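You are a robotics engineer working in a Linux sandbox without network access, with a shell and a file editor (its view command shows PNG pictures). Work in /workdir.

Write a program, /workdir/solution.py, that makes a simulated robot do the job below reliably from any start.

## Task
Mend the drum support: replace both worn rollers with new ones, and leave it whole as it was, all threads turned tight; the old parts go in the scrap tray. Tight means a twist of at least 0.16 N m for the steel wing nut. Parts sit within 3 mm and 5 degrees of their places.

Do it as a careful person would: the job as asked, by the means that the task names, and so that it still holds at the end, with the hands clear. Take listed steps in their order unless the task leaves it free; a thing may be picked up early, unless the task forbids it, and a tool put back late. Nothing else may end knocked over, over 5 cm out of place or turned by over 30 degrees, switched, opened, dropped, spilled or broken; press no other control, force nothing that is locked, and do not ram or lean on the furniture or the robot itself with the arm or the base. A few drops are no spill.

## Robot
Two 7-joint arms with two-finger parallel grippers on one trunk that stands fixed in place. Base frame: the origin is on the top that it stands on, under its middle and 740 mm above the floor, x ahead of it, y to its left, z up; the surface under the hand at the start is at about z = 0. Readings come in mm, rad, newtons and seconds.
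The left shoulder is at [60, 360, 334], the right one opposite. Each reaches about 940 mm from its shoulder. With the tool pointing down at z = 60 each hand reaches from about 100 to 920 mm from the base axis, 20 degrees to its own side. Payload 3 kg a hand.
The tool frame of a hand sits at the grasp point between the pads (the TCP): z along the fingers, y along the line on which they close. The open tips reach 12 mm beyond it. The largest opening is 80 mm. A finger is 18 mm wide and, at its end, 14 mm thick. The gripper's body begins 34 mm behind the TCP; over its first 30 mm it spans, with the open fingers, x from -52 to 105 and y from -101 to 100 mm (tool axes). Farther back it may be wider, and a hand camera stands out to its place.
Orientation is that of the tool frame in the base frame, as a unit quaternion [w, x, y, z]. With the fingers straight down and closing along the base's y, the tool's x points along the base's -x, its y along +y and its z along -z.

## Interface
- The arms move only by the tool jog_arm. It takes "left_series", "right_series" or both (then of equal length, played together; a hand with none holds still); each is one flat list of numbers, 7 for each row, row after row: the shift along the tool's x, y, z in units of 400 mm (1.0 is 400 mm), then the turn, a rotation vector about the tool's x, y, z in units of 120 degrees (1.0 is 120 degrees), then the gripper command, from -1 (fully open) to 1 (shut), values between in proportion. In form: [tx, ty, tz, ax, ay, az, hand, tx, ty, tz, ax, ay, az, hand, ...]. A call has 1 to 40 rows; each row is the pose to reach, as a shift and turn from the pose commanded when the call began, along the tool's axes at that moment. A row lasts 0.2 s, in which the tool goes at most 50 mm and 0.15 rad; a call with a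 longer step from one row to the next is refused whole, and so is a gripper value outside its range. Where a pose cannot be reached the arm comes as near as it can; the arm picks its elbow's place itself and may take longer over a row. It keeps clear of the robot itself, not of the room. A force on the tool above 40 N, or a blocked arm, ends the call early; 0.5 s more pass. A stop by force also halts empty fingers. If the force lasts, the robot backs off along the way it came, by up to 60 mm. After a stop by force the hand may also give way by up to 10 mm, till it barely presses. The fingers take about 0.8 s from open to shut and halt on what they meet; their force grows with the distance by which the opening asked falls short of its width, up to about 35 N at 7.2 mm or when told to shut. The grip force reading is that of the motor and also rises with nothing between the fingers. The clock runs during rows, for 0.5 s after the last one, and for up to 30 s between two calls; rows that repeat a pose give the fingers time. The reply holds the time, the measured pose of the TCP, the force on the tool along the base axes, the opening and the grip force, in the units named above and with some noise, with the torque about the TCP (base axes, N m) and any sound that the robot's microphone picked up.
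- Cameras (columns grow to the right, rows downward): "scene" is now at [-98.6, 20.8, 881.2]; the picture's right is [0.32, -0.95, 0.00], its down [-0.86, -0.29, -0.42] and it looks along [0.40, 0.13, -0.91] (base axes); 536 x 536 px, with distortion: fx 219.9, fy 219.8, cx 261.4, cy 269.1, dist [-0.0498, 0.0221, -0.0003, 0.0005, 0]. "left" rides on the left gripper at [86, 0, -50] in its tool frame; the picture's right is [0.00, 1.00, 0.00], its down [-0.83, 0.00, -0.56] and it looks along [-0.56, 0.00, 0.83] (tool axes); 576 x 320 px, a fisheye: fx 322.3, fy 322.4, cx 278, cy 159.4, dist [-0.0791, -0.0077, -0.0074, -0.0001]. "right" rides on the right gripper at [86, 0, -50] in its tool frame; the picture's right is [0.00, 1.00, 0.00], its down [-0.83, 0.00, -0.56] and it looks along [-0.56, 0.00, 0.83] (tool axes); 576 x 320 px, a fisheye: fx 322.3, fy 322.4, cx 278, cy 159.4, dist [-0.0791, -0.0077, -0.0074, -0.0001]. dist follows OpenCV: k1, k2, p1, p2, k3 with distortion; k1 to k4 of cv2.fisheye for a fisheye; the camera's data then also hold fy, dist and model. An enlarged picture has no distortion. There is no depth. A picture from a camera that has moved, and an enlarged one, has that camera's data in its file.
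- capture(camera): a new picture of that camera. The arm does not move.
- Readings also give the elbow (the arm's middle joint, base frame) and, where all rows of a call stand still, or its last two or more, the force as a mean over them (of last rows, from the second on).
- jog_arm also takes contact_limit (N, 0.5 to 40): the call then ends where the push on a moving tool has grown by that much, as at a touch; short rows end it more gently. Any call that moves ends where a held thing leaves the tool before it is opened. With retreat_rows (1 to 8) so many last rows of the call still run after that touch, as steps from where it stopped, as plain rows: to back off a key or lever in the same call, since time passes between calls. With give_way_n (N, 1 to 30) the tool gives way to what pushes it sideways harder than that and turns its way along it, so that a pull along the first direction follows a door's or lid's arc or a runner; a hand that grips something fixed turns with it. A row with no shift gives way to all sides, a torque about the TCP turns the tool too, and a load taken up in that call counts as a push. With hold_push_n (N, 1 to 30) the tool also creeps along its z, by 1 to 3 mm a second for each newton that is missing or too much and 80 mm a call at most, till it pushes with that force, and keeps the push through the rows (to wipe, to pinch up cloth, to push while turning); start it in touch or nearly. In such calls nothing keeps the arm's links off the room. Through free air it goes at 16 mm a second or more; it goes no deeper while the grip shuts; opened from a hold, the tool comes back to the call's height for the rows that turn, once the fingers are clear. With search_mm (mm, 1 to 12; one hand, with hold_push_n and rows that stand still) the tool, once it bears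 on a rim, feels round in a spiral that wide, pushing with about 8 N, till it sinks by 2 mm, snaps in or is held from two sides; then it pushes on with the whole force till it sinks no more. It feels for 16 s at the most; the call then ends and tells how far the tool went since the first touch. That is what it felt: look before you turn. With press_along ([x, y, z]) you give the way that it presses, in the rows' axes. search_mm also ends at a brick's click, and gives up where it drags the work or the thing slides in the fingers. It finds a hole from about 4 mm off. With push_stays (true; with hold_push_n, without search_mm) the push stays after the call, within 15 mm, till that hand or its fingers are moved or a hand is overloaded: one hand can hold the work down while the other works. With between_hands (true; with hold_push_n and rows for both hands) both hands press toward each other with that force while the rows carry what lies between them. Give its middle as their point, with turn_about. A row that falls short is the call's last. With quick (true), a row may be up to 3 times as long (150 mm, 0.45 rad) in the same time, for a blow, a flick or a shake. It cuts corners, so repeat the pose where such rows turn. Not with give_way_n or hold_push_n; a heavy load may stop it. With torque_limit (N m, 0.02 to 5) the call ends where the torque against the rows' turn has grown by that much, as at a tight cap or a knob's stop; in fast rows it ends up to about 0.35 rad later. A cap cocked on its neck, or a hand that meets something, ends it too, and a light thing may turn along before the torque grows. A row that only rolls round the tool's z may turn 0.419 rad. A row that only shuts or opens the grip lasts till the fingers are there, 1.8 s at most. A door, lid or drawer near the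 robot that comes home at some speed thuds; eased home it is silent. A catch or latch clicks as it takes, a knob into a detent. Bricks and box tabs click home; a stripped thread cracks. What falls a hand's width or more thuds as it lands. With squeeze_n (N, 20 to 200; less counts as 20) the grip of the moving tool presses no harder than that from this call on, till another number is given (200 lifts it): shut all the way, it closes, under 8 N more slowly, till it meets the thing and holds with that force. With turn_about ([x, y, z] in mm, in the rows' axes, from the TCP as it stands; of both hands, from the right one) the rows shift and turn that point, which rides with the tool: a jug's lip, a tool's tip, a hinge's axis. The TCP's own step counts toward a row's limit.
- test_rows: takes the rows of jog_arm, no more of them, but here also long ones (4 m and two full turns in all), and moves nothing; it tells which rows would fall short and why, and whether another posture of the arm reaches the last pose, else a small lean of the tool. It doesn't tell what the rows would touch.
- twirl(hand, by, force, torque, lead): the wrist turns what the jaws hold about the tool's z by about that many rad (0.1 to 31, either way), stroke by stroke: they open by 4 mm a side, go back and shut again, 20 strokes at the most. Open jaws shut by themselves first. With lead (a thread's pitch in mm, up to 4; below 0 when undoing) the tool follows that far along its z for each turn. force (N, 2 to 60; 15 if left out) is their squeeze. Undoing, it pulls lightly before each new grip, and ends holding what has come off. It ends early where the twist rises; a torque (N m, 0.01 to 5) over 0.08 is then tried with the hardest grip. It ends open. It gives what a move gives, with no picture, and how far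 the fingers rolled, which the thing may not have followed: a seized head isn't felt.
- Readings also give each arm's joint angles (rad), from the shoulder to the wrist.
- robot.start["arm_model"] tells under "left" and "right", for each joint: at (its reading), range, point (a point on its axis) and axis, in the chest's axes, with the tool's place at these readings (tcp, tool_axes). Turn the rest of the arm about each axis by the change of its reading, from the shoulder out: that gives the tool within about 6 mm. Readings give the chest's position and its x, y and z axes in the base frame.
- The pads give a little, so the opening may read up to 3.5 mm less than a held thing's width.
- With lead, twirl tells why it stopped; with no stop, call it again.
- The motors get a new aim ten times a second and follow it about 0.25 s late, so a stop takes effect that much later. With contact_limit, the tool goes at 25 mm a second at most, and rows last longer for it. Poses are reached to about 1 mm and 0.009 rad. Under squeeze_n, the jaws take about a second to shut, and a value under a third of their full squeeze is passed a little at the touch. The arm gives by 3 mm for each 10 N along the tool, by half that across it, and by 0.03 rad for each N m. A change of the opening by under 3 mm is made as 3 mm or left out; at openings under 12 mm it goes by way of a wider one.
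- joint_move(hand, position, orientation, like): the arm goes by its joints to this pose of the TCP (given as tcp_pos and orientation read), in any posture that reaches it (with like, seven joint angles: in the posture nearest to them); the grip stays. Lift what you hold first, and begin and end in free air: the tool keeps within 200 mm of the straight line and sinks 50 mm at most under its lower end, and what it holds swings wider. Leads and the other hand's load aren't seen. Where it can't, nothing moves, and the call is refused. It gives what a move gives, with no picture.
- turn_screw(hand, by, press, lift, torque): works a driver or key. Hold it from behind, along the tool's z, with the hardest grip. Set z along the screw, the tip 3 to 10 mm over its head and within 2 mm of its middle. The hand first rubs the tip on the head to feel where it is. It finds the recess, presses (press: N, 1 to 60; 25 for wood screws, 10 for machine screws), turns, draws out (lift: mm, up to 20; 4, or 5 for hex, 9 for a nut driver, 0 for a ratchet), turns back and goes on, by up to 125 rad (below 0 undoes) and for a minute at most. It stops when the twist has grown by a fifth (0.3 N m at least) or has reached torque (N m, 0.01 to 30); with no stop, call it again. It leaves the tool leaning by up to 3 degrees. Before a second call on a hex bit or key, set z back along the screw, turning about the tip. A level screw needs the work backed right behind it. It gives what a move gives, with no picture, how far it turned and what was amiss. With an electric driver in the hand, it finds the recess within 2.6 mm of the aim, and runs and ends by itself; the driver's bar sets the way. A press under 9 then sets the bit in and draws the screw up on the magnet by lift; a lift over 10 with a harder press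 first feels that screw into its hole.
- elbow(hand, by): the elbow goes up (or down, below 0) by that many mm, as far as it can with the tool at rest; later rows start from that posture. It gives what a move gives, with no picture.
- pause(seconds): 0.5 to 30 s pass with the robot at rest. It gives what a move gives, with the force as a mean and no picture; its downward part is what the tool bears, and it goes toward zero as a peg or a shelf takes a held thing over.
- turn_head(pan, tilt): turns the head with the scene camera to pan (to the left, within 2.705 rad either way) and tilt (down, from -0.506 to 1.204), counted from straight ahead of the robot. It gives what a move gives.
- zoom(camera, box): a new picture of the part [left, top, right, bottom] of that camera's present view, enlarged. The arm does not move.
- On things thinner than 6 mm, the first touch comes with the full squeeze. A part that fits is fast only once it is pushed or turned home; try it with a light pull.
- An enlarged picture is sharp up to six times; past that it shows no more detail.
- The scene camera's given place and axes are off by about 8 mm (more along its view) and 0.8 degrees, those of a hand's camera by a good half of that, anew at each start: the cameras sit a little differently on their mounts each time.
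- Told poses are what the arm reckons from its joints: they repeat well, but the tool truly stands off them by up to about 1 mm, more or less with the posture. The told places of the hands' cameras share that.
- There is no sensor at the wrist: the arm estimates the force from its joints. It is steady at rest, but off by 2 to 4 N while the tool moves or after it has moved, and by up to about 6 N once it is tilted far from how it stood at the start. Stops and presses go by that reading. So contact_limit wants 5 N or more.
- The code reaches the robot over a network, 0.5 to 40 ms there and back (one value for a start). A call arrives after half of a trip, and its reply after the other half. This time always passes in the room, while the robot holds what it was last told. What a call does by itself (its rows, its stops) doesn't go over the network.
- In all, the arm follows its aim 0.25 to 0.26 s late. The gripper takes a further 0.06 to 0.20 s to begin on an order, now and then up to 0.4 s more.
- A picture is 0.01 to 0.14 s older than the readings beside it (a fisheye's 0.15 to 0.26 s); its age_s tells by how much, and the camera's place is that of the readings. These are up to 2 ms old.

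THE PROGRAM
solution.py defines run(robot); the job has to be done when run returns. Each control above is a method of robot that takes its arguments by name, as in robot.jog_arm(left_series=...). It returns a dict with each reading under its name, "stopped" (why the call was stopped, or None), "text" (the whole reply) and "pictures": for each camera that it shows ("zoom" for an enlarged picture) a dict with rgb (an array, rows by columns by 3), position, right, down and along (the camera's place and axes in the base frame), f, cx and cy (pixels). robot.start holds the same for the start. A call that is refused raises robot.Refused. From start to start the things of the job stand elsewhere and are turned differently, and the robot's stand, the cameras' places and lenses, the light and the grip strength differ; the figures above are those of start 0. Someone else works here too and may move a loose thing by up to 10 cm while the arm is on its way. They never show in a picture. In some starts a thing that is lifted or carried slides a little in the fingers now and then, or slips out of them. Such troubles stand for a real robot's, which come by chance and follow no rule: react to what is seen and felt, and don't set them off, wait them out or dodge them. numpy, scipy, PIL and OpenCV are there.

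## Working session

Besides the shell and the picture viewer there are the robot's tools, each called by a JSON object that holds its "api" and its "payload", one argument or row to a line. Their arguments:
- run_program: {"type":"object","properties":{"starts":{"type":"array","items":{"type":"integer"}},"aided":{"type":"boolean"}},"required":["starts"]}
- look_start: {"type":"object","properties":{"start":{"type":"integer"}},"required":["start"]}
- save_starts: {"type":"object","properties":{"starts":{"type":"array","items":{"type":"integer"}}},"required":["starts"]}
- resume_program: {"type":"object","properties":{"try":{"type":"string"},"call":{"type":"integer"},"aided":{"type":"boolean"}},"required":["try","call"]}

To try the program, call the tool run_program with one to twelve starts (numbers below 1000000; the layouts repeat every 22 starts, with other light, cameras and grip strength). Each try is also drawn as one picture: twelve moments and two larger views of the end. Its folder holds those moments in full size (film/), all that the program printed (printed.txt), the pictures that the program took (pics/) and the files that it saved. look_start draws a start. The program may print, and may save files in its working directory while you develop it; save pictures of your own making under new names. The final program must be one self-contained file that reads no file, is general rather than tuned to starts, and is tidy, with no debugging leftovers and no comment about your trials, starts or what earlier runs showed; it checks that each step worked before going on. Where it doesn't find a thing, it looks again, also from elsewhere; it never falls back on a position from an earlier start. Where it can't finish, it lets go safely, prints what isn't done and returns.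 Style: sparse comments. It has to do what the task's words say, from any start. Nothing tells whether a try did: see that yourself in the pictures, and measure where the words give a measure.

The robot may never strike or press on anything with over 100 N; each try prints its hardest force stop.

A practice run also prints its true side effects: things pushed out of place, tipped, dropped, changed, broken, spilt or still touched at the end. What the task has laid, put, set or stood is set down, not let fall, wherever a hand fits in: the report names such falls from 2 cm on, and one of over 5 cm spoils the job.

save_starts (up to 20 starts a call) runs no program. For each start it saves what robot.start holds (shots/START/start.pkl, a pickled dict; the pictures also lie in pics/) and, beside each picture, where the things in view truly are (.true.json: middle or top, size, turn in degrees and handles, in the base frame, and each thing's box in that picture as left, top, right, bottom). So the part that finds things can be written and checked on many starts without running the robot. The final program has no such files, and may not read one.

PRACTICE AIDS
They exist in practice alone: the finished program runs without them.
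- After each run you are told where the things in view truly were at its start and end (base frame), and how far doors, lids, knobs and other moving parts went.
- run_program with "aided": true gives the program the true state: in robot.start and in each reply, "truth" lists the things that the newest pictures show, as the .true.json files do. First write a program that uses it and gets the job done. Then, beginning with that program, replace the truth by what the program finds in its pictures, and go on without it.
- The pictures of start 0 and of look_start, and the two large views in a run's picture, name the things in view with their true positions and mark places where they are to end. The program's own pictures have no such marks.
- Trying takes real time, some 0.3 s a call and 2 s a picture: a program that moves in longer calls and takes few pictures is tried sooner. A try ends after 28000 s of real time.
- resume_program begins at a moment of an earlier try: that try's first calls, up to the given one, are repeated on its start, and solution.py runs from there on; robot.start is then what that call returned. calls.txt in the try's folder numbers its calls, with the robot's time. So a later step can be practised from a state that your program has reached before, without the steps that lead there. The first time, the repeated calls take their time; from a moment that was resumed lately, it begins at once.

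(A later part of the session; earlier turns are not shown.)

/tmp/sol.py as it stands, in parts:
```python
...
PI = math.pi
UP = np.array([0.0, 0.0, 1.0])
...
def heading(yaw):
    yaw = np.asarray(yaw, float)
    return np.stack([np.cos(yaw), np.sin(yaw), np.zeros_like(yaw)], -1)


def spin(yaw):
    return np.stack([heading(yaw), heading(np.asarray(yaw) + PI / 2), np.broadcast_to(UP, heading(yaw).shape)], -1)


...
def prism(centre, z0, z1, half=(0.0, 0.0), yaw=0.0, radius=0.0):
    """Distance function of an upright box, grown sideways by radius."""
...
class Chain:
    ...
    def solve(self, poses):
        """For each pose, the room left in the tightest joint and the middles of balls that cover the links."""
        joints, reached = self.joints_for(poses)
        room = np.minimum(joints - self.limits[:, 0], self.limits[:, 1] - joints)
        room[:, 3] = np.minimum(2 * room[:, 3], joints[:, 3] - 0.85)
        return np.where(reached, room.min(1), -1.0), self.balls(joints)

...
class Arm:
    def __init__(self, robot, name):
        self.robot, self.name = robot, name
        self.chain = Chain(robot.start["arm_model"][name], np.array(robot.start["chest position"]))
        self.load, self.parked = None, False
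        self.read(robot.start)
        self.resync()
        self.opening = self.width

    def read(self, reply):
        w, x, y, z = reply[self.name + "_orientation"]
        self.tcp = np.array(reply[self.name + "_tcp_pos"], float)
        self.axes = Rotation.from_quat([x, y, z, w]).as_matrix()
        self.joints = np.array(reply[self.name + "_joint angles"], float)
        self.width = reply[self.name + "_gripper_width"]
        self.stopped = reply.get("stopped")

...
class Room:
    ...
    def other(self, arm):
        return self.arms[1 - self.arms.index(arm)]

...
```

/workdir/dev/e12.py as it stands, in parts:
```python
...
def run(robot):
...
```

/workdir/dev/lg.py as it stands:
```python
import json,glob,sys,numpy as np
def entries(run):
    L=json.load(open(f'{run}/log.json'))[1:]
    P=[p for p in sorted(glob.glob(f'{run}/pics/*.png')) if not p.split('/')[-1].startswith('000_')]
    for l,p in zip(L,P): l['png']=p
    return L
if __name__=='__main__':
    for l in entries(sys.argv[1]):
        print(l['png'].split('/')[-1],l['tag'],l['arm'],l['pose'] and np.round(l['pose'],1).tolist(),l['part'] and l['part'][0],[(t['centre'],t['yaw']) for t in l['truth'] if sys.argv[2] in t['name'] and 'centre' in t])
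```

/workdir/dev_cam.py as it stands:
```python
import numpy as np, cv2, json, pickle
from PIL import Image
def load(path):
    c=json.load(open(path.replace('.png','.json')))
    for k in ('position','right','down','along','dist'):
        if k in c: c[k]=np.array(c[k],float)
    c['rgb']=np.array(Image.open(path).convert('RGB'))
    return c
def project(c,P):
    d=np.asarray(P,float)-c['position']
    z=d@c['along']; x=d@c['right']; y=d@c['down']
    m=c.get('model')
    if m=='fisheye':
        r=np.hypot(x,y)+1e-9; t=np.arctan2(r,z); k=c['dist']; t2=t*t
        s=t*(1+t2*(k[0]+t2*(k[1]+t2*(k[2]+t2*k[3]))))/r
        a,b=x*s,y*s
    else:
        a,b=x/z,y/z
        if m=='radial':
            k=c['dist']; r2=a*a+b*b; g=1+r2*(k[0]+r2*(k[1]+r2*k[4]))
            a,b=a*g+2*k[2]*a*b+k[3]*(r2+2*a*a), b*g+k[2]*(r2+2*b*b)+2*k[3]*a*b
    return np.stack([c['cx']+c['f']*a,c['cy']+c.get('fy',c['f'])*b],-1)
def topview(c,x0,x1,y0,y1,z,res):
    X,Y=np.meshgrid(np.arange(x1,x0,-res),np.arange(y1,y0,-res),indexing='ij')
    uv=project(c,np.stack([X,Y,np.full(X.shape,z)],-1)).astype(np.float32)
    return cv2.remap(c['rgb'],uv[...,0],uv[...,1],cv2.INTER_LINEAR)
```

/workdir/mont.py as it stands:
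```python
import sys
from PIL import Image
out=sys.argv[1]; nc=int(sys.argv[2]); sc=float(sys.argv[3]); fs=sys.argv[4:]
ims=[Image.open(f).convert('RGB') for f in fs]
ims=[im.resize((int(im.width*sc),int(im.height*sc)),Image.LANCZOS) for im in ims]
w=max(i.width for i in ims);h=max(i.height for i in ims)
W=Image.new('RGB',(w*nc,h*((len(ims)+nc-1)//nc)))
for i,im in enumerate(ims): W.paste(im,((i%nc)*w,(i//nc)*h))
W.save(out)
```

{"api": "run_program", "payload": {
  "starts": [3,6,7,21],
  "aided": true
}}

```text
start 3: the program ran to its end; ended at 602 s after 375 calls; force stops 0; side effects: drum worn was dropped, not set down; picture: runs/020_start3/film.png
truly, at the start (base frame, mm): new roller middle [438.0, 52.0, 15.0], turned -83.0 degrees; spacer sleeve middle [407.0, 244.0, 67.0], turned -135.0 degrees; new roller middle [231.0, -90.0, 15.0], turned -159.0 degrees; spacer sleeve middle [279.0, 117.0, 67.0], turned -135.0 degrees; tie bar middle [343.0, 180.0, 86.0], turned -135.0 degrees; idler pulley middle [375.0, 148.0, 37.0], turned -135.0 degrees; steel wing nut middle [407.0, 244.0, 92.0], turned -135.0 degrees; steel wing nut middle [279.0, 117.0, 92.0], turned -135.0 degrees; pulley clip middle [375.0, 148.0, 52.0], turned -135.0 degrees; worn roller middle [407.0, 244.0, 43.0], turned -135.0 degrees; worn roller middle [279.0, 117.0, 43.0], turned -135.0 degrees; drum scrap top [593.0, 438.0, 4.0], turned -139.0 degrees; drum support leaflet middle [591.0, -35.0, 133.0], turned -135.0 degrees; scrap tray middle [593.0, 438.0, 18.0], turned -139.0 degrees
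truly, at the end (base frame, mm): 
wing nut off 131 on support [-252.0, 45.0, 10.0] tilt 90
wing nut off 7 on support [107.0, -11.0, 92.0] tilt 0
tie bar off 58 on support [-21.0, 92.0, 10.0] tilt 0
sleeve off 24 on support [-180.0, -64.0, 9.0] tilt 0
sleeve off 166 on support [264.0, -24.0, 10.0] tilt 90
worn roller NOT SEEN
worn roller NOT SEEN
trouble the new roller is not where it was
new roller NOT SEEN
trouble the new roller is not where it was
new roller NOT SEEN

start 6: the program ran to its end; ended at 637 s after 399 calls; force stops 0; side effects: drum worn was dropped, not set down; picture: runs/020_start6/film.png
truly, at the start (base frame, mm): new roller middle [264.0, 42.0, 15.0], turned 163.0 degrees; spacer sleeve middle [442.0, 279.0, 67.0], turned -135.0 degrees; new roller middle [215.0, 218.0, 15.0], turned -165.0 degrees; spacer sleeve middle [315.0, 152.0, 67.0], turned -135.0 degrees; tie bar middle [378.0, 216.0, 86.0], turned -135.0 degrees; idler pulley middle [410.0, 184.0, 37.0], turned -135.0 degrees; steel wing nut middle [442.0, 279.0, 92.0], turned -135.0 degrees; steel wing nut middle [315.0, 152.0, 92.0], turned -135.0 degrees; pulley clip middle [410.0, 184.0, 52.0], turned -135.0 degrees; worn roller middle [442.0, 279.0, 43.0], turned -135.0 degrees; worn roller middle [315.0, 152.0, 43.0], turned -135.0 degrees; drum scrap top [504.0, 491.0, 4.0], turned -138.0 degrees; drum support leaflet middle [674.0, 110.0, 133.0], turned -129.0 degrees; scrap tray middle [504.0, 491.0, 18.0], turned -138.0 degrees
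truly, at the end (base frame, mm): new roller middle [360.0, 231.0, 33.0], turned 169.0 degrees; spacer sleeve middle [307.0, 280.0, 10.0], turned 35.0 degrees; new roller middle [215.0, 218.0, 15.0], turned -165.0 degrees; spacer sleeve middle [352.0, 140.0, 28.0], turned 75.0 degrees; tie bar middle [507.0, 208.0, 23.0], turned 168.0 degrees; idler pulley middle [410.0, 183.0, 37.0], turned -136.0 degrees; steel wing nut middle [558.0, 450.0, 10.0], turned 52.0 degrees; steel wing nut middle [428.0, 66.0, 10.0], turned -30.0 degrees; pulley clip middle [410.0, 184.0, 52.0], turned -135.0 degrees; worn roller middle [517.0, 316.0, 29.0], turned 123.0 degrees; worn roller middle [314.0, 152.0, 43.0], turned -135.0 degrees; drum scrap top [504.0, 491.0, 4.0], turned -138.0 degrees; scrap tray middle [504.0, 491.0, 18.0], turned -138.0 degrees; drum support leaflet middle [674.0, 110.0, 133.0], turned -129.0 degrees
wing nut off 161 on support [-293.0, -38.0, 10.0] tilt 90
wing nut off 13 on support [57.0, -6.0, 92.0] tilt 0
tie bar off 2 on support [3.0, 24.0, 71.0] tilt 29
sleeve off 111 on support [5.0, -95.0, 10.0] tilt 90
sleeve off 90 on support [72.0, 35.0, 28.0] tilt 90
worn roller off 39 on support [-169.0, 28.0, 29.0] tilt 90
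trouble the left arm finds no way to its next place
worn roller off 248 on support [91.0, -0.0, 43.0] tilt 0
new roller off 21 on support [2.0, -23.0, 33.0] tilt 0
trouble the left arm finds no way to its next place
new roller off 141 on support [114.0, -117.0, 15.0] tilt 0

start 7: the program ran to its end; ended at 658 s after 432 calls; force stops 0; side effects: drum worn was dropped, not set down; picture: runs/020_start7/film.png
truly, at the start (base frame, mm): new roller middle [185.0, -38.0, 15.0], turned -175.0 degrees; spacer sleeve middle [407.0, 244.0, 67.0], turned -135.0 degrees; new roller middle [133.0, 59.0, 15.0], turned 107.0 degrees; spacer sleeve middle [279.0, 117.0, 67.0], turned -135.0 degrees; tie bar middle [343.0, 180.0, 86.0], turned -135.0 degrees; idler pulley middle [375.0, 148.0, 37.0], turned -135.0 degrees; steel wing nut middle [407.0, 244.0, 92.0], turned -135.0 degrees; steel wing nut middle [279.0, 117.0, 92.0], turned -135.0 degrees; pulley clip middle [375.0, 148.0, 52.0], turned -135.0 degrees; worn roller middle [407.0, 244.0, 43.0], turned -135.0 degrees; worn roller middle [279.0, 117.0, 43.0], turned -135.0 degrees; drum scrap top [595.0, 331.0, 4.0], turned -133.0 degrees; drum support leaflet middle [601.0, 19.0, 133.0], turned -123.0 degrees; scrap tray middle [595.0, 331.0, 18.0], turned -133.0 degrees
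truly, at the end (base frame, mm): new roller middle [425.0, 192.0, 33.0], turned 175.0 degrees; spacer sleeve middle [476.0, 304.0, 10.0], turned -42.0 degrees; new roller middle [243.0, 253.0, 15.0], turned -23.0 degrees; spacer sleeve middle [365.0, 53.0, 9.0], turned -140.0 degrees; tie bar middle [373.0, 375.0, 10.0], turned -161.0 degrees; idler pulley middle [375.0, 149.0, 37.0], turned -136.0 degrees; steel wing nut middle [514.0, 218.0, 11.0], turned 170.0 degrees; steel wing nut middle [337.0, 141.0, 28.0], turned -99.0 degrees; pulley clip middle [375.0, 148.0, 52.0], turned -135.0 degrees; worn roller middle [548.0, 235.0, 29.0], turned 156.0 degrees; worn roller middle [187.0, 119.0, 15.0], turned -155.0 degrees; drum scrap top [597.0, 333.0, 4.0], turned -134.0 degrees; drum support leaflet middle [601.0, 19.0, 133.0], turned -123.0 degrees; scrap tray middle [597.0, 333.0, 18.0], turned -134.0 degrees
wing nut off 29 on support [-148.0, 83.0, 11.0] tilt 0
wing nut off 50 on support [32.0, 23.0, 28.0] tilt 90
tie bar off 90 on support [-159.0, -117.0, 10.0] tilt 0
sleeve off 37 on support [-182.0, 6.0, 10.0] tilt 90
sleeve off 30 on support [74.0, 105.0, 9.0] tilt 0
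   MOVED scrap tray [595.0, 331.0, 18.0] -133.0 -> [597.0, 333.0, 4.0] -134.0 t None
worn roller off 99 on support [-184.0, 106.0, 29.0] tilt 90
worn roller off 31 on support [153.0, -67.0, 15.0] tilt 0
new roller off 45 on support [-66.0, 49.0, 33.0] tilt 0
new roller off 106 on support [19.0, -122.0, 15.0] tilt 180

start 21: the program ran to its end; ended at 630 s after 428 calls; force stops 0; side effects: drum worn was dropped, not set down; drum worn was dropped, not set down; picture: runs/020_start21/film.png
truly, at the start (base frame, mm): new roller middle [308.0, -332.0, 15.0], turned 139.0 degrees; spacer sleeve middle [322.0, -159.0, 67.0], turned -45.0 degrees; new roller middle [615.0, -396.0, 15.0], turned 85.0 degrees; spacer sleeve middle [449.0, -286.0, 67.0], turned -45.0 degrees; tie bar middle [385.0, -223.0, 86.0], turned -45.0 degrees; idler pulley middle [417.0, -191.0, 37.0], turned -45.0 degrees; steel wing nut middle [322.0, -159.0, 92.0], turned -45.0 degrees; steel wing nut middle [449.0, -286.0, 92.0], turned -45.0 degrees; pulley clip middle [417.0, -191.0, 52.0], turned -45.0 degrees; worn roller middle [322.0, -159.0, 43.0], turned -45.0 degrees; worn roller middle [449.0, -286.0, 43.0], turned -45.0 degrees; drum scrap top [200.0, -1.0, 4.0], turned -9.0 degrees; drum support leaflet middle [669.0, -113.0, 133.0], turned -55.0 degrees
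truly, at the end (base frame, mm): new roller middle [285.0, -238.0, -14.0], turned 153.0 degrees; spacer sleeve middle [161.0, -189.0, 10.0], turned 88.0 degrees; new roller middle [615.0, -396.0, 15.0], turned 85.0 degrees; spacer sleeve middle [349.0, -307.0, 9.0], turned -61.0 degrees; tie bar middle [443.0, -226.0, 26.0], turned -15.0 degrees; idler pulley middle [417.0, -190.0, 37.0], turned -44.0 degrees; steel wing nut middle [281.0, -75.0, 10.0], turned -4.0 degrees; steel wing nut middle [560.0, -431.0, 10.0], turned -152.0 degrees; pulley clip middle [417.0, -191.0, 52.0], turned -45.0 degrees; worn roller middle [251.0, -91.0, 21.0], turned 135.0 degrees; worn roller middle [530.0, -373.0, 15.0], turned -123.0 degrees; drum scrap top [199.0, 2.0, 4.0], turned -7.0 degrees; drum support leaflet middle [669.0, -113.0, 133.0], turned -55.0 degrees
wing nut off 7 on support [-175.0, -8.0, 11.0] tilt 0
wing nut off 142 on support [228.0, -24.0, 8.0] tilt 127
tie bar off 26 on support [44.0, 38.0, 26.0] tilt 126
sleeve off 122 on support [-182.0, -134.0, 10.0] tilt 90
sleeve off 60 on support [34.0, -85.0, 9.0] tilt 180
   MOVED scrap tray [200.0, -1.0, 18.0] -9.0 -> [199.0, 2.0, 4.0] -7.0 t None
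worn roller off 27 on support [-188.0, -1.0, 21.0] tilt 155
worn roller off 66 on support [209.0, -4.0, 15.0] tilt 0
   MOVED new roller [ 308. -332.    0.] 0 -> [303.0, -335.0, 15.0] 137.0 tilt 0
new roller off 78 on support [-60.0, -81.0, -14.0] tilt 180
trouble the hand met something on its way down to the new roller
new roller off 3 on support [285.0, 40.0, 15.0] tilt 0
```

View /workdir/runs/020_start3/film.png

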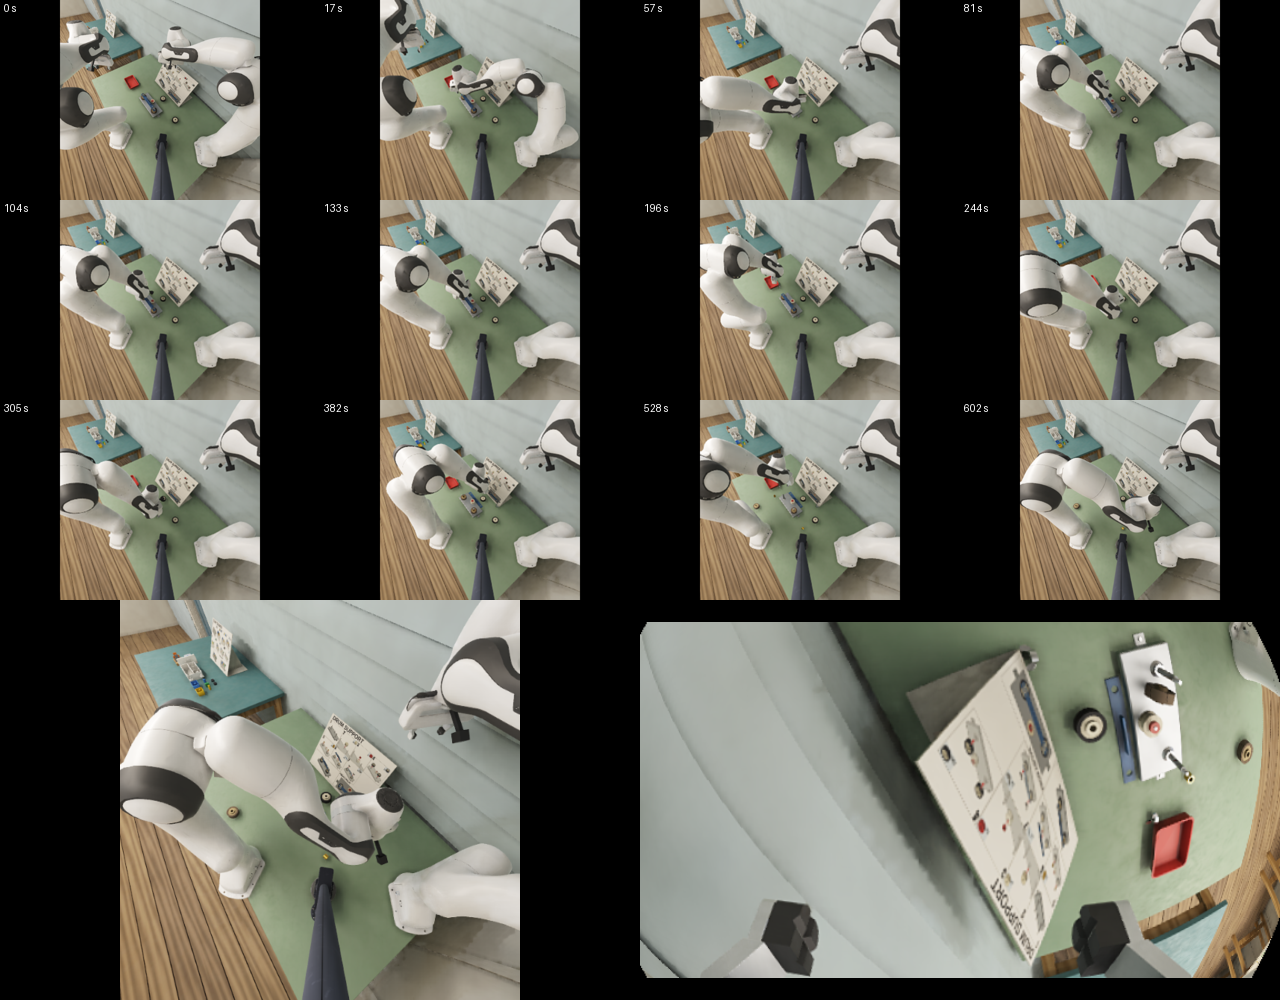

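```bash
cd /workdir && python - <<'EOF'
import sys; sys.path.insert(0,'dev')
from lg import entries
import subprocess
fs=[]
for r in ('3','6','7','21'):
    L=entries('runs/020_start'+r)
    n=[l for l in L if l['tag']=='near' and l['part'][0]=='wing nut']
    fs+=[l['png'] for l in n]
print([f[5:].replace('/pics','') for f in fs])
subprocess.run(['python','mont.py','/tmp/a.png','6','0.46',*fs])
EOF
```

```text
['020_start3/145_zoom.png', '020_start3/149_zoom.png', '020_start3/153_zoom.png', '020_start3/240_zoom.png', '020_start3/246_zoom.png', '020_start3/250_zoom.png', '020_start6/149_zoom.png', '020_start6/153_zoom.png', '020_start6/156_zoom.png', '020_start6/243_zoom.png', '020_start6/248_zoom.png', '020_start6/253_zoom.png', '020_start7/145_zoom.png', '020_start7/149_zoom.png', '020_start7/152_zoom.png', '020_start7/241_zoom.png', '020_start7/247_zoom.png', '020_start7/250_zoom.png', '020_start21/147_zoom.png', '020_start21/153_zoom.png', '020_start21/156_zoom.png', '020_start21/241_zoom.png', '020_start21/245_zoom.png', '020_start21/250_zoom.png']
```

View /tmp/a.png

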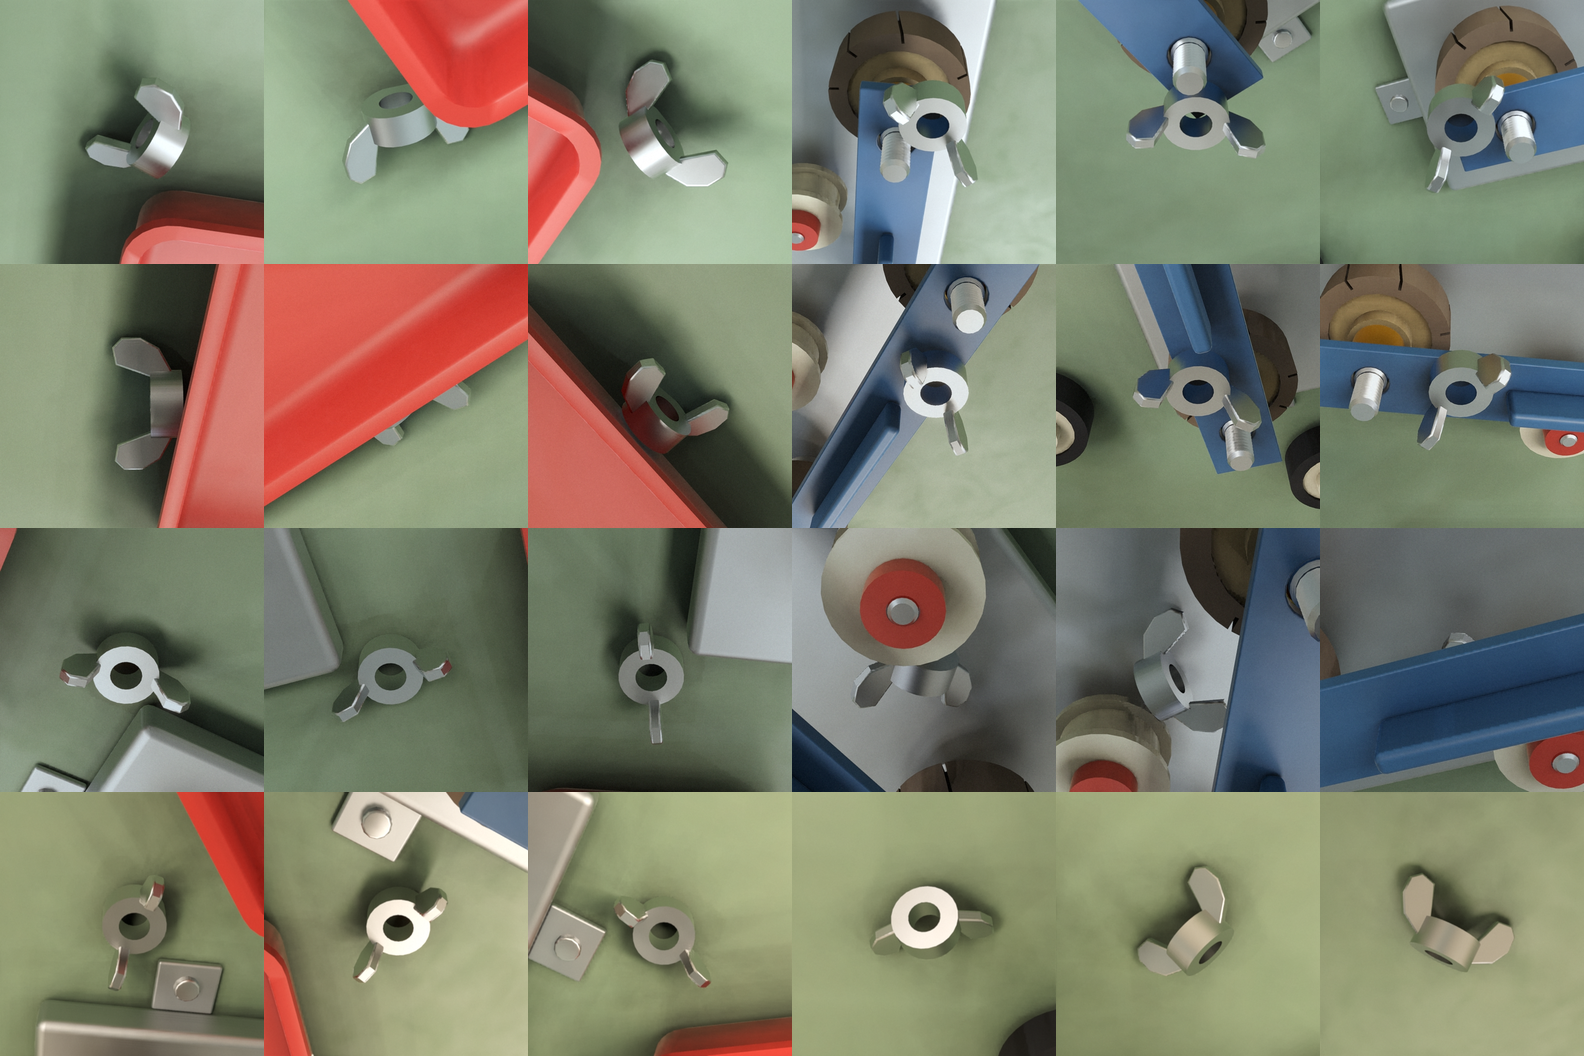

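```bash
cd /workdir && cp -r src src_v1 && cat > src/c_view.py <<'EOF'


# ---------------------------------------------------------------- pictures

class View:
    """A picture with its camera."""

    def __init__(self, picture):
        self.rgb = np.ascontiguousarray(picture["rgb"])
        self.position = np.array(picture["position"], float)
        self.axes = np.column_stack([picture["right"], picture["down"], picture["along"]])
        self.focus = np.array([picture["f"], picture.get("fy", picture["f"])])
        self.middle = np.array([picture["cx"], picture["cy"]])
        self.model, self.dist = picture.get("model"), picture.get("dist")
        self.cache = {}

    def corrected(self, error):
        """The same picture, with the camera shifted and turned along its own axes."""
        view = copy.copy(self)
        view.position = self.position + self.axes @ error[:3]
        view.axes = self.axes @ Rotation.from_rotvec(error[3:]).as_matrix()
        return view

    def project(self, points):
        x, y, z = np.moveaxis((points - self.position) @ self.axes, -1, 0)
        k = self.dist
        if self.model == "fisheye":
            r = np.hypot(x, y) + 1e-9
            t = np.minimum(np.arctan2(r, z), 1.35)
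            scale = t * (1 + t ** 2 * (k[0] + t ** 2 * (k[1] + t ** 2 * (k[2] + t ** 2 * k[3])))) / r
        else:
            scale = 1 / np.maximum(z, 1e-3)
            if self.model == "radial":
                r2 = np.minimum((x * x + y * y) * scale ** 2, 9)
                scale = scale * (1 + r2 * (k[0] + r2 * (k[1] + r2 * k[4])))
        return np.stack([x * scale, y * scale], -1) * self.focus + self.middle

    def within(self, pixels, margin=2):
        return ((pixels > margin) & (pixels < np.array(self.rgb.shape[1::-1]) - 1 - margin)).all(-1)

    def scale(self, point):
        """Pixels to the mm at that point."""
        return self.focus[0] / np.linalg.norm(point - self.position)

    def normals(self, points, tangents):
        """Pixels of edge points, and the directions across the edges there."""
        pixels = self.project(points)
        along = self.project(points + 0.1 * tangents) - pixels
        return pixels, along[..., ::-1] * (1, -1) / (np.linalg.norm(along, axis=-1, keepdims=True) + 1e-9)

    def gradients(self, blur):
        """The colour structure tensor, scaled so that a step reads as the square of its log contrast."""
        blur = 0.7 * 1.5 ** max(0, round(math.log(blur / 0.7, 1.5)))
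        if blur not in self.cache:
            image = cv2.GaussianBlur(np.log(self.rgb.astype(np.float32) + 12), (0, 0), blur)
            gy, gx = np.gradient(image * np.float32(2.5 * math.hypot(blur, 0.8)), axis=(0, 1))
            self.cache[blur] = np.dstack([gx * gx, gx * gy, gy * gy]).reshape(*image.shape, 3).mean(-1)
        return self.cache[blur]

    def contrast(self, pixels, normals, blur):
        """The contrast across edges, and from 0 to 1 how much it looks like an edge that way."""
        return edge_response(sample(self.gradients(blur), pixels), normals)


def sample(image, pixels):
    flat = pixels.reshape(-1, 2).astype(np.float32)
    rows = np.resize(flat, (len(flat) // 1024 + 1, 1024, 2))
    values = cv2.remap(image, rows, None, cv2.INTER_LINEAR)
    return values.reshape(-1, *image.shape[2:])[:len(flat)].reshape(pixels.shape[:-1] + image.shape[2:])


def edge_response(tensor, normals):
    x, y = normals[..., 0], normals[..., 1]
    across = np.maximum(tensor[..., 0] * x * x + 2 * tensor[..., 1] * x * y + tensor[..., 2] * y * y, 0)
    along = np.maximum(tensor[..., 0] + tensor[..., 2] - across, 0)
    return np.sqrt(across), across / (across + 5 * along + 0.08 ** 2)


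# ---------------------------------------------------------------- fitting shapes to edges

def unblocked(solid, points, eye, steps):
    rays = eye - points
    rays = rays / np.linalg.norm(rays, axis=-1, keepdims=True)
    return solid(points[..., None, :] + rays[..., None, :] * steps[:, None]).min(-1) > -0.25


def seen_edges(view, shape, axes, place, solids):
    """The edge points of a shape, with their tangents, that the view shows; in the shape's own frame."""
    points, tangents, seen = (value[0] for value in shape.edges((view.position - place)[None] @ axes))
    world = place + points @ axes.T
    seen &= view.within(view.project(world), 4)
    for solid in solids:
        seen[seen] = unblocked(solid, world[seen], view.position, np.arange(3.0, 130.0, 3.0))
    return points[seen], tangents[seen]


def nearest_edges(view, points, tangents, reach):
    """For each point: its pixel, its normal, how far along that the picture has an edge, and how surely."""
    pixels, normals = view.normals(points, tangents)
    span = max(reach * view.scale(points.mean(0)), 1.5)
    steps = np.linspace(-1, 1, 25)
    trail = pixels[:, None] + normals[:, None] * span * steps[:, None]
    size, sure = view.contrast(trail, normals[:, None], span / 7)
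    before, here, after = size[:, :-2], size[:, 1:-1], size[:, 2:]
    sure = sure[:, 1:-1] * ((here >= before) & (here > after))
    best = np.arange(len(points)), (sure * here ** 0.3 * np.exp(-2 * steps[1:-1] ** 2)).argmax(1)
    peak = (after - before)[best] / np.maximum(2 * (2 * here - before - after)[best], 1e-9)
    return pixels, normals, span * (steps[1:-1][best[1]] + np.clip(peak, -1, 1) / 12), sure[best]


def fit_edges(sightings, spread, reaches, solids=()):
    """Find the parameters that lay shapes on the edges in pictures, and a score from 0 to 1.

    sightings(parameters) lists (view, shape, axes, place); the parameters begin at 0, give or take spread.
    """
    spread = np.array(spread, float)
    found = np.zeros(len(spread))
    for reach in reaches:
        nudged = [sightings(found + 0.001 * step) for step in np.diag(spread)]
        slopes, errors, weights = [], [], []
        for i, (view, shape, axes, place) in enumerate(sightings(found)):
            points, tangents = seen_edges(view, shape, axes, place, solids)
            if len(points) < 5:
                continue
            pixels, normals, error, sure = nearest_edges(view, place + points @ axes.T, tangents @ axes.T, reach)
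            moved = np.array([other.project(at + points @ turned.T) for other, _, turned, at in (each[i] for each in nudged)])
            slopes.append(((moved - pixels) * normals).sum(-1).T / 0.001 / view.scale(place))
            errors.append(error / view.scale(place))
            weights.append(sure)
        if not slopes:
            return found, 0.0
        slopes, errors, weights = np.vstack(slopes), np.concatenate(errors), np.concatenate(weights)
        step = np.zeros(len(spread))
        for tolerance in (0.8, 0.5, 0.3, 0.2):
            weighted = slopes.T * weights / ((errors - slopes @ step) ** 2 + (tolerance * reach) ** 2) / 4
            step = np.linalg.solve(weighted @ slopes + np.eye(len(step)), weighted @ errors - found / spread)
        found = found + step * spread
    miss = (errors - slopes @ step) / (0.5 * reaches[-1])
    return found, float((weights * np.exp(-miss ** 2)).sum() / (len(miss) + 20))
EOF
cat > src/a_shape.py <<'EOF'


# ---------------------------------------------------------------- shapes

class Shape:
    """A thing in its own frame: its solid, and the edges that it shows.

    rings are (radius, z), walls (radius, z0, z1) of cylinders, outlines closed polygons.
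    """

    def __init__(self, solid, rings=(), walls=(), outlines=(), step=2.0):
        self.solid = solid
        points, tangents = [np.zeros((0, 3))], [np.zeros((0, 3))]
        for radius, z in rings:
            angles = np.linspace(0, 2 * PI, max(12, int(2 * PI * radius / step)), endpoint=False)
            points.append(heading(angles) * radius + UP * z)
            tangents.append(heading(angles + PI / 2))
        for outline in outlines:
            for a, b in zip(outline, np.roll(outline, 1, 0)):
                count = max(1, round(np.linalg.norm(b - a) / step))
                points.append(a + (b - a) * (np.arange(count)[:, None] + 0.5) / count)
                tangents.append(np.tile((b - a) / np.linalg.norm(b - a), (count, 1)))
        self.points = np.vstack(points)
        self.flanks = np.array([(radius, z, side) for radius, z0, z1 in walls for side in (-1, 1)
                                for z in np.arange(z0 + step / 2, z1, step)]).reshape(-1, 3)
        self.tangents = np.vstack([*tangents, np.tile(UP, (len(self.flanks), 1))])

    def edges(self, eyes):
        """For each place of the eye: edge points, their tangents, and which of them the shape does not hide."""
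        radius, z, side = self.flanks.T
        away = np.maximum(np.hypot(eyes[:, :1], eyes[:, 1:2]), 1e-6)
        angles = np.arctan2(eyes[:, 1:2], eyes[:, :1]) + side * np.arccos(np.minimum(radius / away, 1))
        points = np.concatenate([np.tile(self.points, (len(eyes), 1, 1)),
                                 heading(angles) * radius[:, None] + UP * z[:, None]], 1)
        seen = unblocked(self.solid, points, eyes[:, None], np.array([1, 2, 3.5, 5.5, 8, 11, 15, 20, 26, 34]))
        return points, np.tile(self.tangents, (len(eyes), 1, 1)), seen


def tube(inner, outer, z0, z1):
    def distance(points):
        r, z = np.hypot(points[..., 0], points[..., 1]), points[..., 2]
        return np.maximum(np.maximum(inner - r, r - outer), np.maximum(z0 - z, z - z1))
    return distance


def union(*solids):
    return lambda points: np.min([solid(points) for solid in solids], 0)


def rectangle(x, y, z):
    return np.array([(x, y, z), (-x, y, z), (-x, -y, z), (x, -y, z)], float)


def nut_shape(profile=((9, 3), (14, 5), (19.5, 11), (21.5, 18), (18.5, 22), (13, 19.5), (8.5, 12), (7.5, 6)), half=1.6, hub=(5.2, 11, 11)):
    profile = np.array(profile, float)
    sides = np.roll(profile, -1, 0) - profile
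    outward = sides[:, ::-1] * (1, -1) / np.linalg.norm(sides, axis=1)[:, None]

    def wings(points):
        flat = np.stack([np.abs(points[..., 0]), points[..., 2]], -1)
        return np.maximum((flat @ outward.T - (profile * outward).sum(1)).max(-1), np.abs(points[..., 1]) - half)
    faces = [np.insert(profile * (x, 1), 1, y, 1) for x in (-1, 1) for y in (-half, half)]
    return Shape(union(tube(hub[0], hub[1], 0, hub[2]), wings), [(r, z) for r in hub[:2] for z in (0, hub[2])], [(hub[1], 0, hub[2])], faces)
EOF
cat > dev/pv.py <<'EOF'
import sys,types,json,copy,numpy as np,cv2
sys.path.insert(0,'/workdir'); sys.path.insert(0,'/workdir/dev')
from dev_cam import load
from lg import entries
def module(names):
    S=types.ModuleType('S'); S.copy=copy
    src=''.join(open(f'/workdir/src/{n}.py').read() for n in names); open('/tmp/sol.py','w').write(src)
    exec(compile(src,'/tmp/sol.py','exec'),S.__dict__); return S
def draw(S,sightings,solids=(),scale=1):
    ims={}
    for view,shape,axes,place in sightings:
        im=ims.setdefault(id(view.rgb),cv2.resize(view.rgb,None,fx=scale,fy=scale))
        p,t=S.seen_edges(view,shape,axes,place,solids)
        for u in view.project(place+p@axes.T): cv2.circle(im,tuple(np.round(((u+.5)*scale-.5)*8).astype(int)),12,(255,0,255),-1,cv2.LINE_AA,3)
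    return list(ims.values())
def save(path,ims,cols,scale=1):
    ims=[cv2.resize(i,None,fx=scale,fy=scale,interpolation=cv2.INTER_AREA) for i in ims]
    h=max(i.shape[0] for i in ims); w=max(i.shape[1] for i in ims)
    W=np.zeros((h*((len(ims)+cols-1)//cols),w*cols,3),np.uint8)
    for k,i in enumerate(ims): W[k//cols*h:k//cols*h+i.shape[0],k%cols*w:k%cols*w+i.shape[1]]=i
    cv2.imwrite(path,W[...,::-1])
EOF
cat > /tmp/t1.py <<'EOF'
import sys; sys.path.insert(0,'/workdir/dev')
from pv import *
S=module(['a_core','a_shape','c_view']); globals().update({k:v for k,v in S.__dict__.items() if not k.startswith('__')})
roller=Shape(union(tube(21,29,4,26),tube(7,21,9,21),tube(6.75,13,0,30)),[(29,4),(29,26),(21,26),(21,4),(13,0),(13,30),(6.75,0),(6.75,30)],[(29,4,26)],step=3)
bar=Shape(union(prism((0,0),0,5,(112,14)),prism((0,0),0,20,(36,3))),outlines=[rectangle(112,14,5),rectangle(112,14,0)],step=3)
nut=nut_shape(); stud=Shape(tube(-1,5,-20,0),[(4,0)])
ims=[]
for run in sys.argv[1:]:
  L=entries(run)
  for arm in ('left','right'):
    views=[View(load(l['png'])) for l in L if l['tag']=='gauge' and l['arm']==arm]
    g=[l for l in L if l['tag']=='gauge' and l['arm']==arm][0]
    t=json.load(open(run+'/log.json'))[0]['truth']; b=[x for x in t if x['name']=='tie bar'][0]
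    c0=np.array([*b['centre'][:2],0]); y0=math.radians(b['yaw'])
    def items(p):
        R=spin(y0+p[2]); c=c0+(p[0],p[1],0)
        return [(bar,R,c+76*UP)]+[(s,R,c+R[:,0]*k*90+z*UP) for k in(-1,1) for s,z in ((roller,28),(nut,81),(stud,96.7))]
    def sightings(p): return [(v,*it) for v in (v.corrected(p[3:]) for v in views) for it in items(p)]
    solids=[(lambda P,s=s,R=R,c=c:s.solid((P-c)@R)+0.5) for s,R,c in items(np.zeros(9))]
    import time; t0=time.time()
    p,sc=fit_edges(sightings,[5,5,.02,4,4,4,.008,.008,.008],[8,6,4,3,2,1.5,1,1],solids)
    print(run,arm,p[:2].round(2),np.degrees(p[2]).round(2),p[3:6].round(1),np.degrees(p[6:]).round(2),round(sc,2),round(time.time()-t0,1))
    ims+=draw(S,sightings(p),solids)
save('/tmp/a.png',ims[:6],3,.9)
EOF
python /tmp/t1.py runs/019_start14 runs/019_start1 runs/019_start0 runs/019_start12
```

```text
runs/019_start14 left [0.97 0.54] 0.06 [-5.3 -2.9  7.9] [-0.1   0.32 -0.25] 0.53 1.4
runs/019_start14 right [-0.12  0.01] -0.12 [ 0.8  5.  -2.9] [0.01 0.22 0.55] 0.61 1.3
runs/019_start1 left [-2.01 -1.81] 0.15 [-3.   3.7 -0.2] [-0.16 -0.09 -0.08] 0.47 1.3
runs/019_start1 right [0.48 0.42] -0.09 [  0.2   0.2 -13.3] [0.17 0.33 0.02] 0.57 1.4
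runs/019_start0 left [-0.48  1.2 ] 0.0 [-0.4  4.1 -5.1] [0.31 0.12 0.42] 0.56 1.3
runs/019_start0 right [-0.77  0.23] 0.07 [-3.8 -2.3  0.1] [ 0.34 -0.23  0.08] 0.56 1.3
runs/019_start12 left [1.46 0.69] 0.03 [-4.7 -0.8 -6. ] [ 0.02 -0.1  -0.16] 0.61 1.3
runs/019_start12 right [-1.43 -2.96] 0.01 [-3.3  3.3  2.7] [-0.01  0.04 -0.22] 0.33 1.3
```

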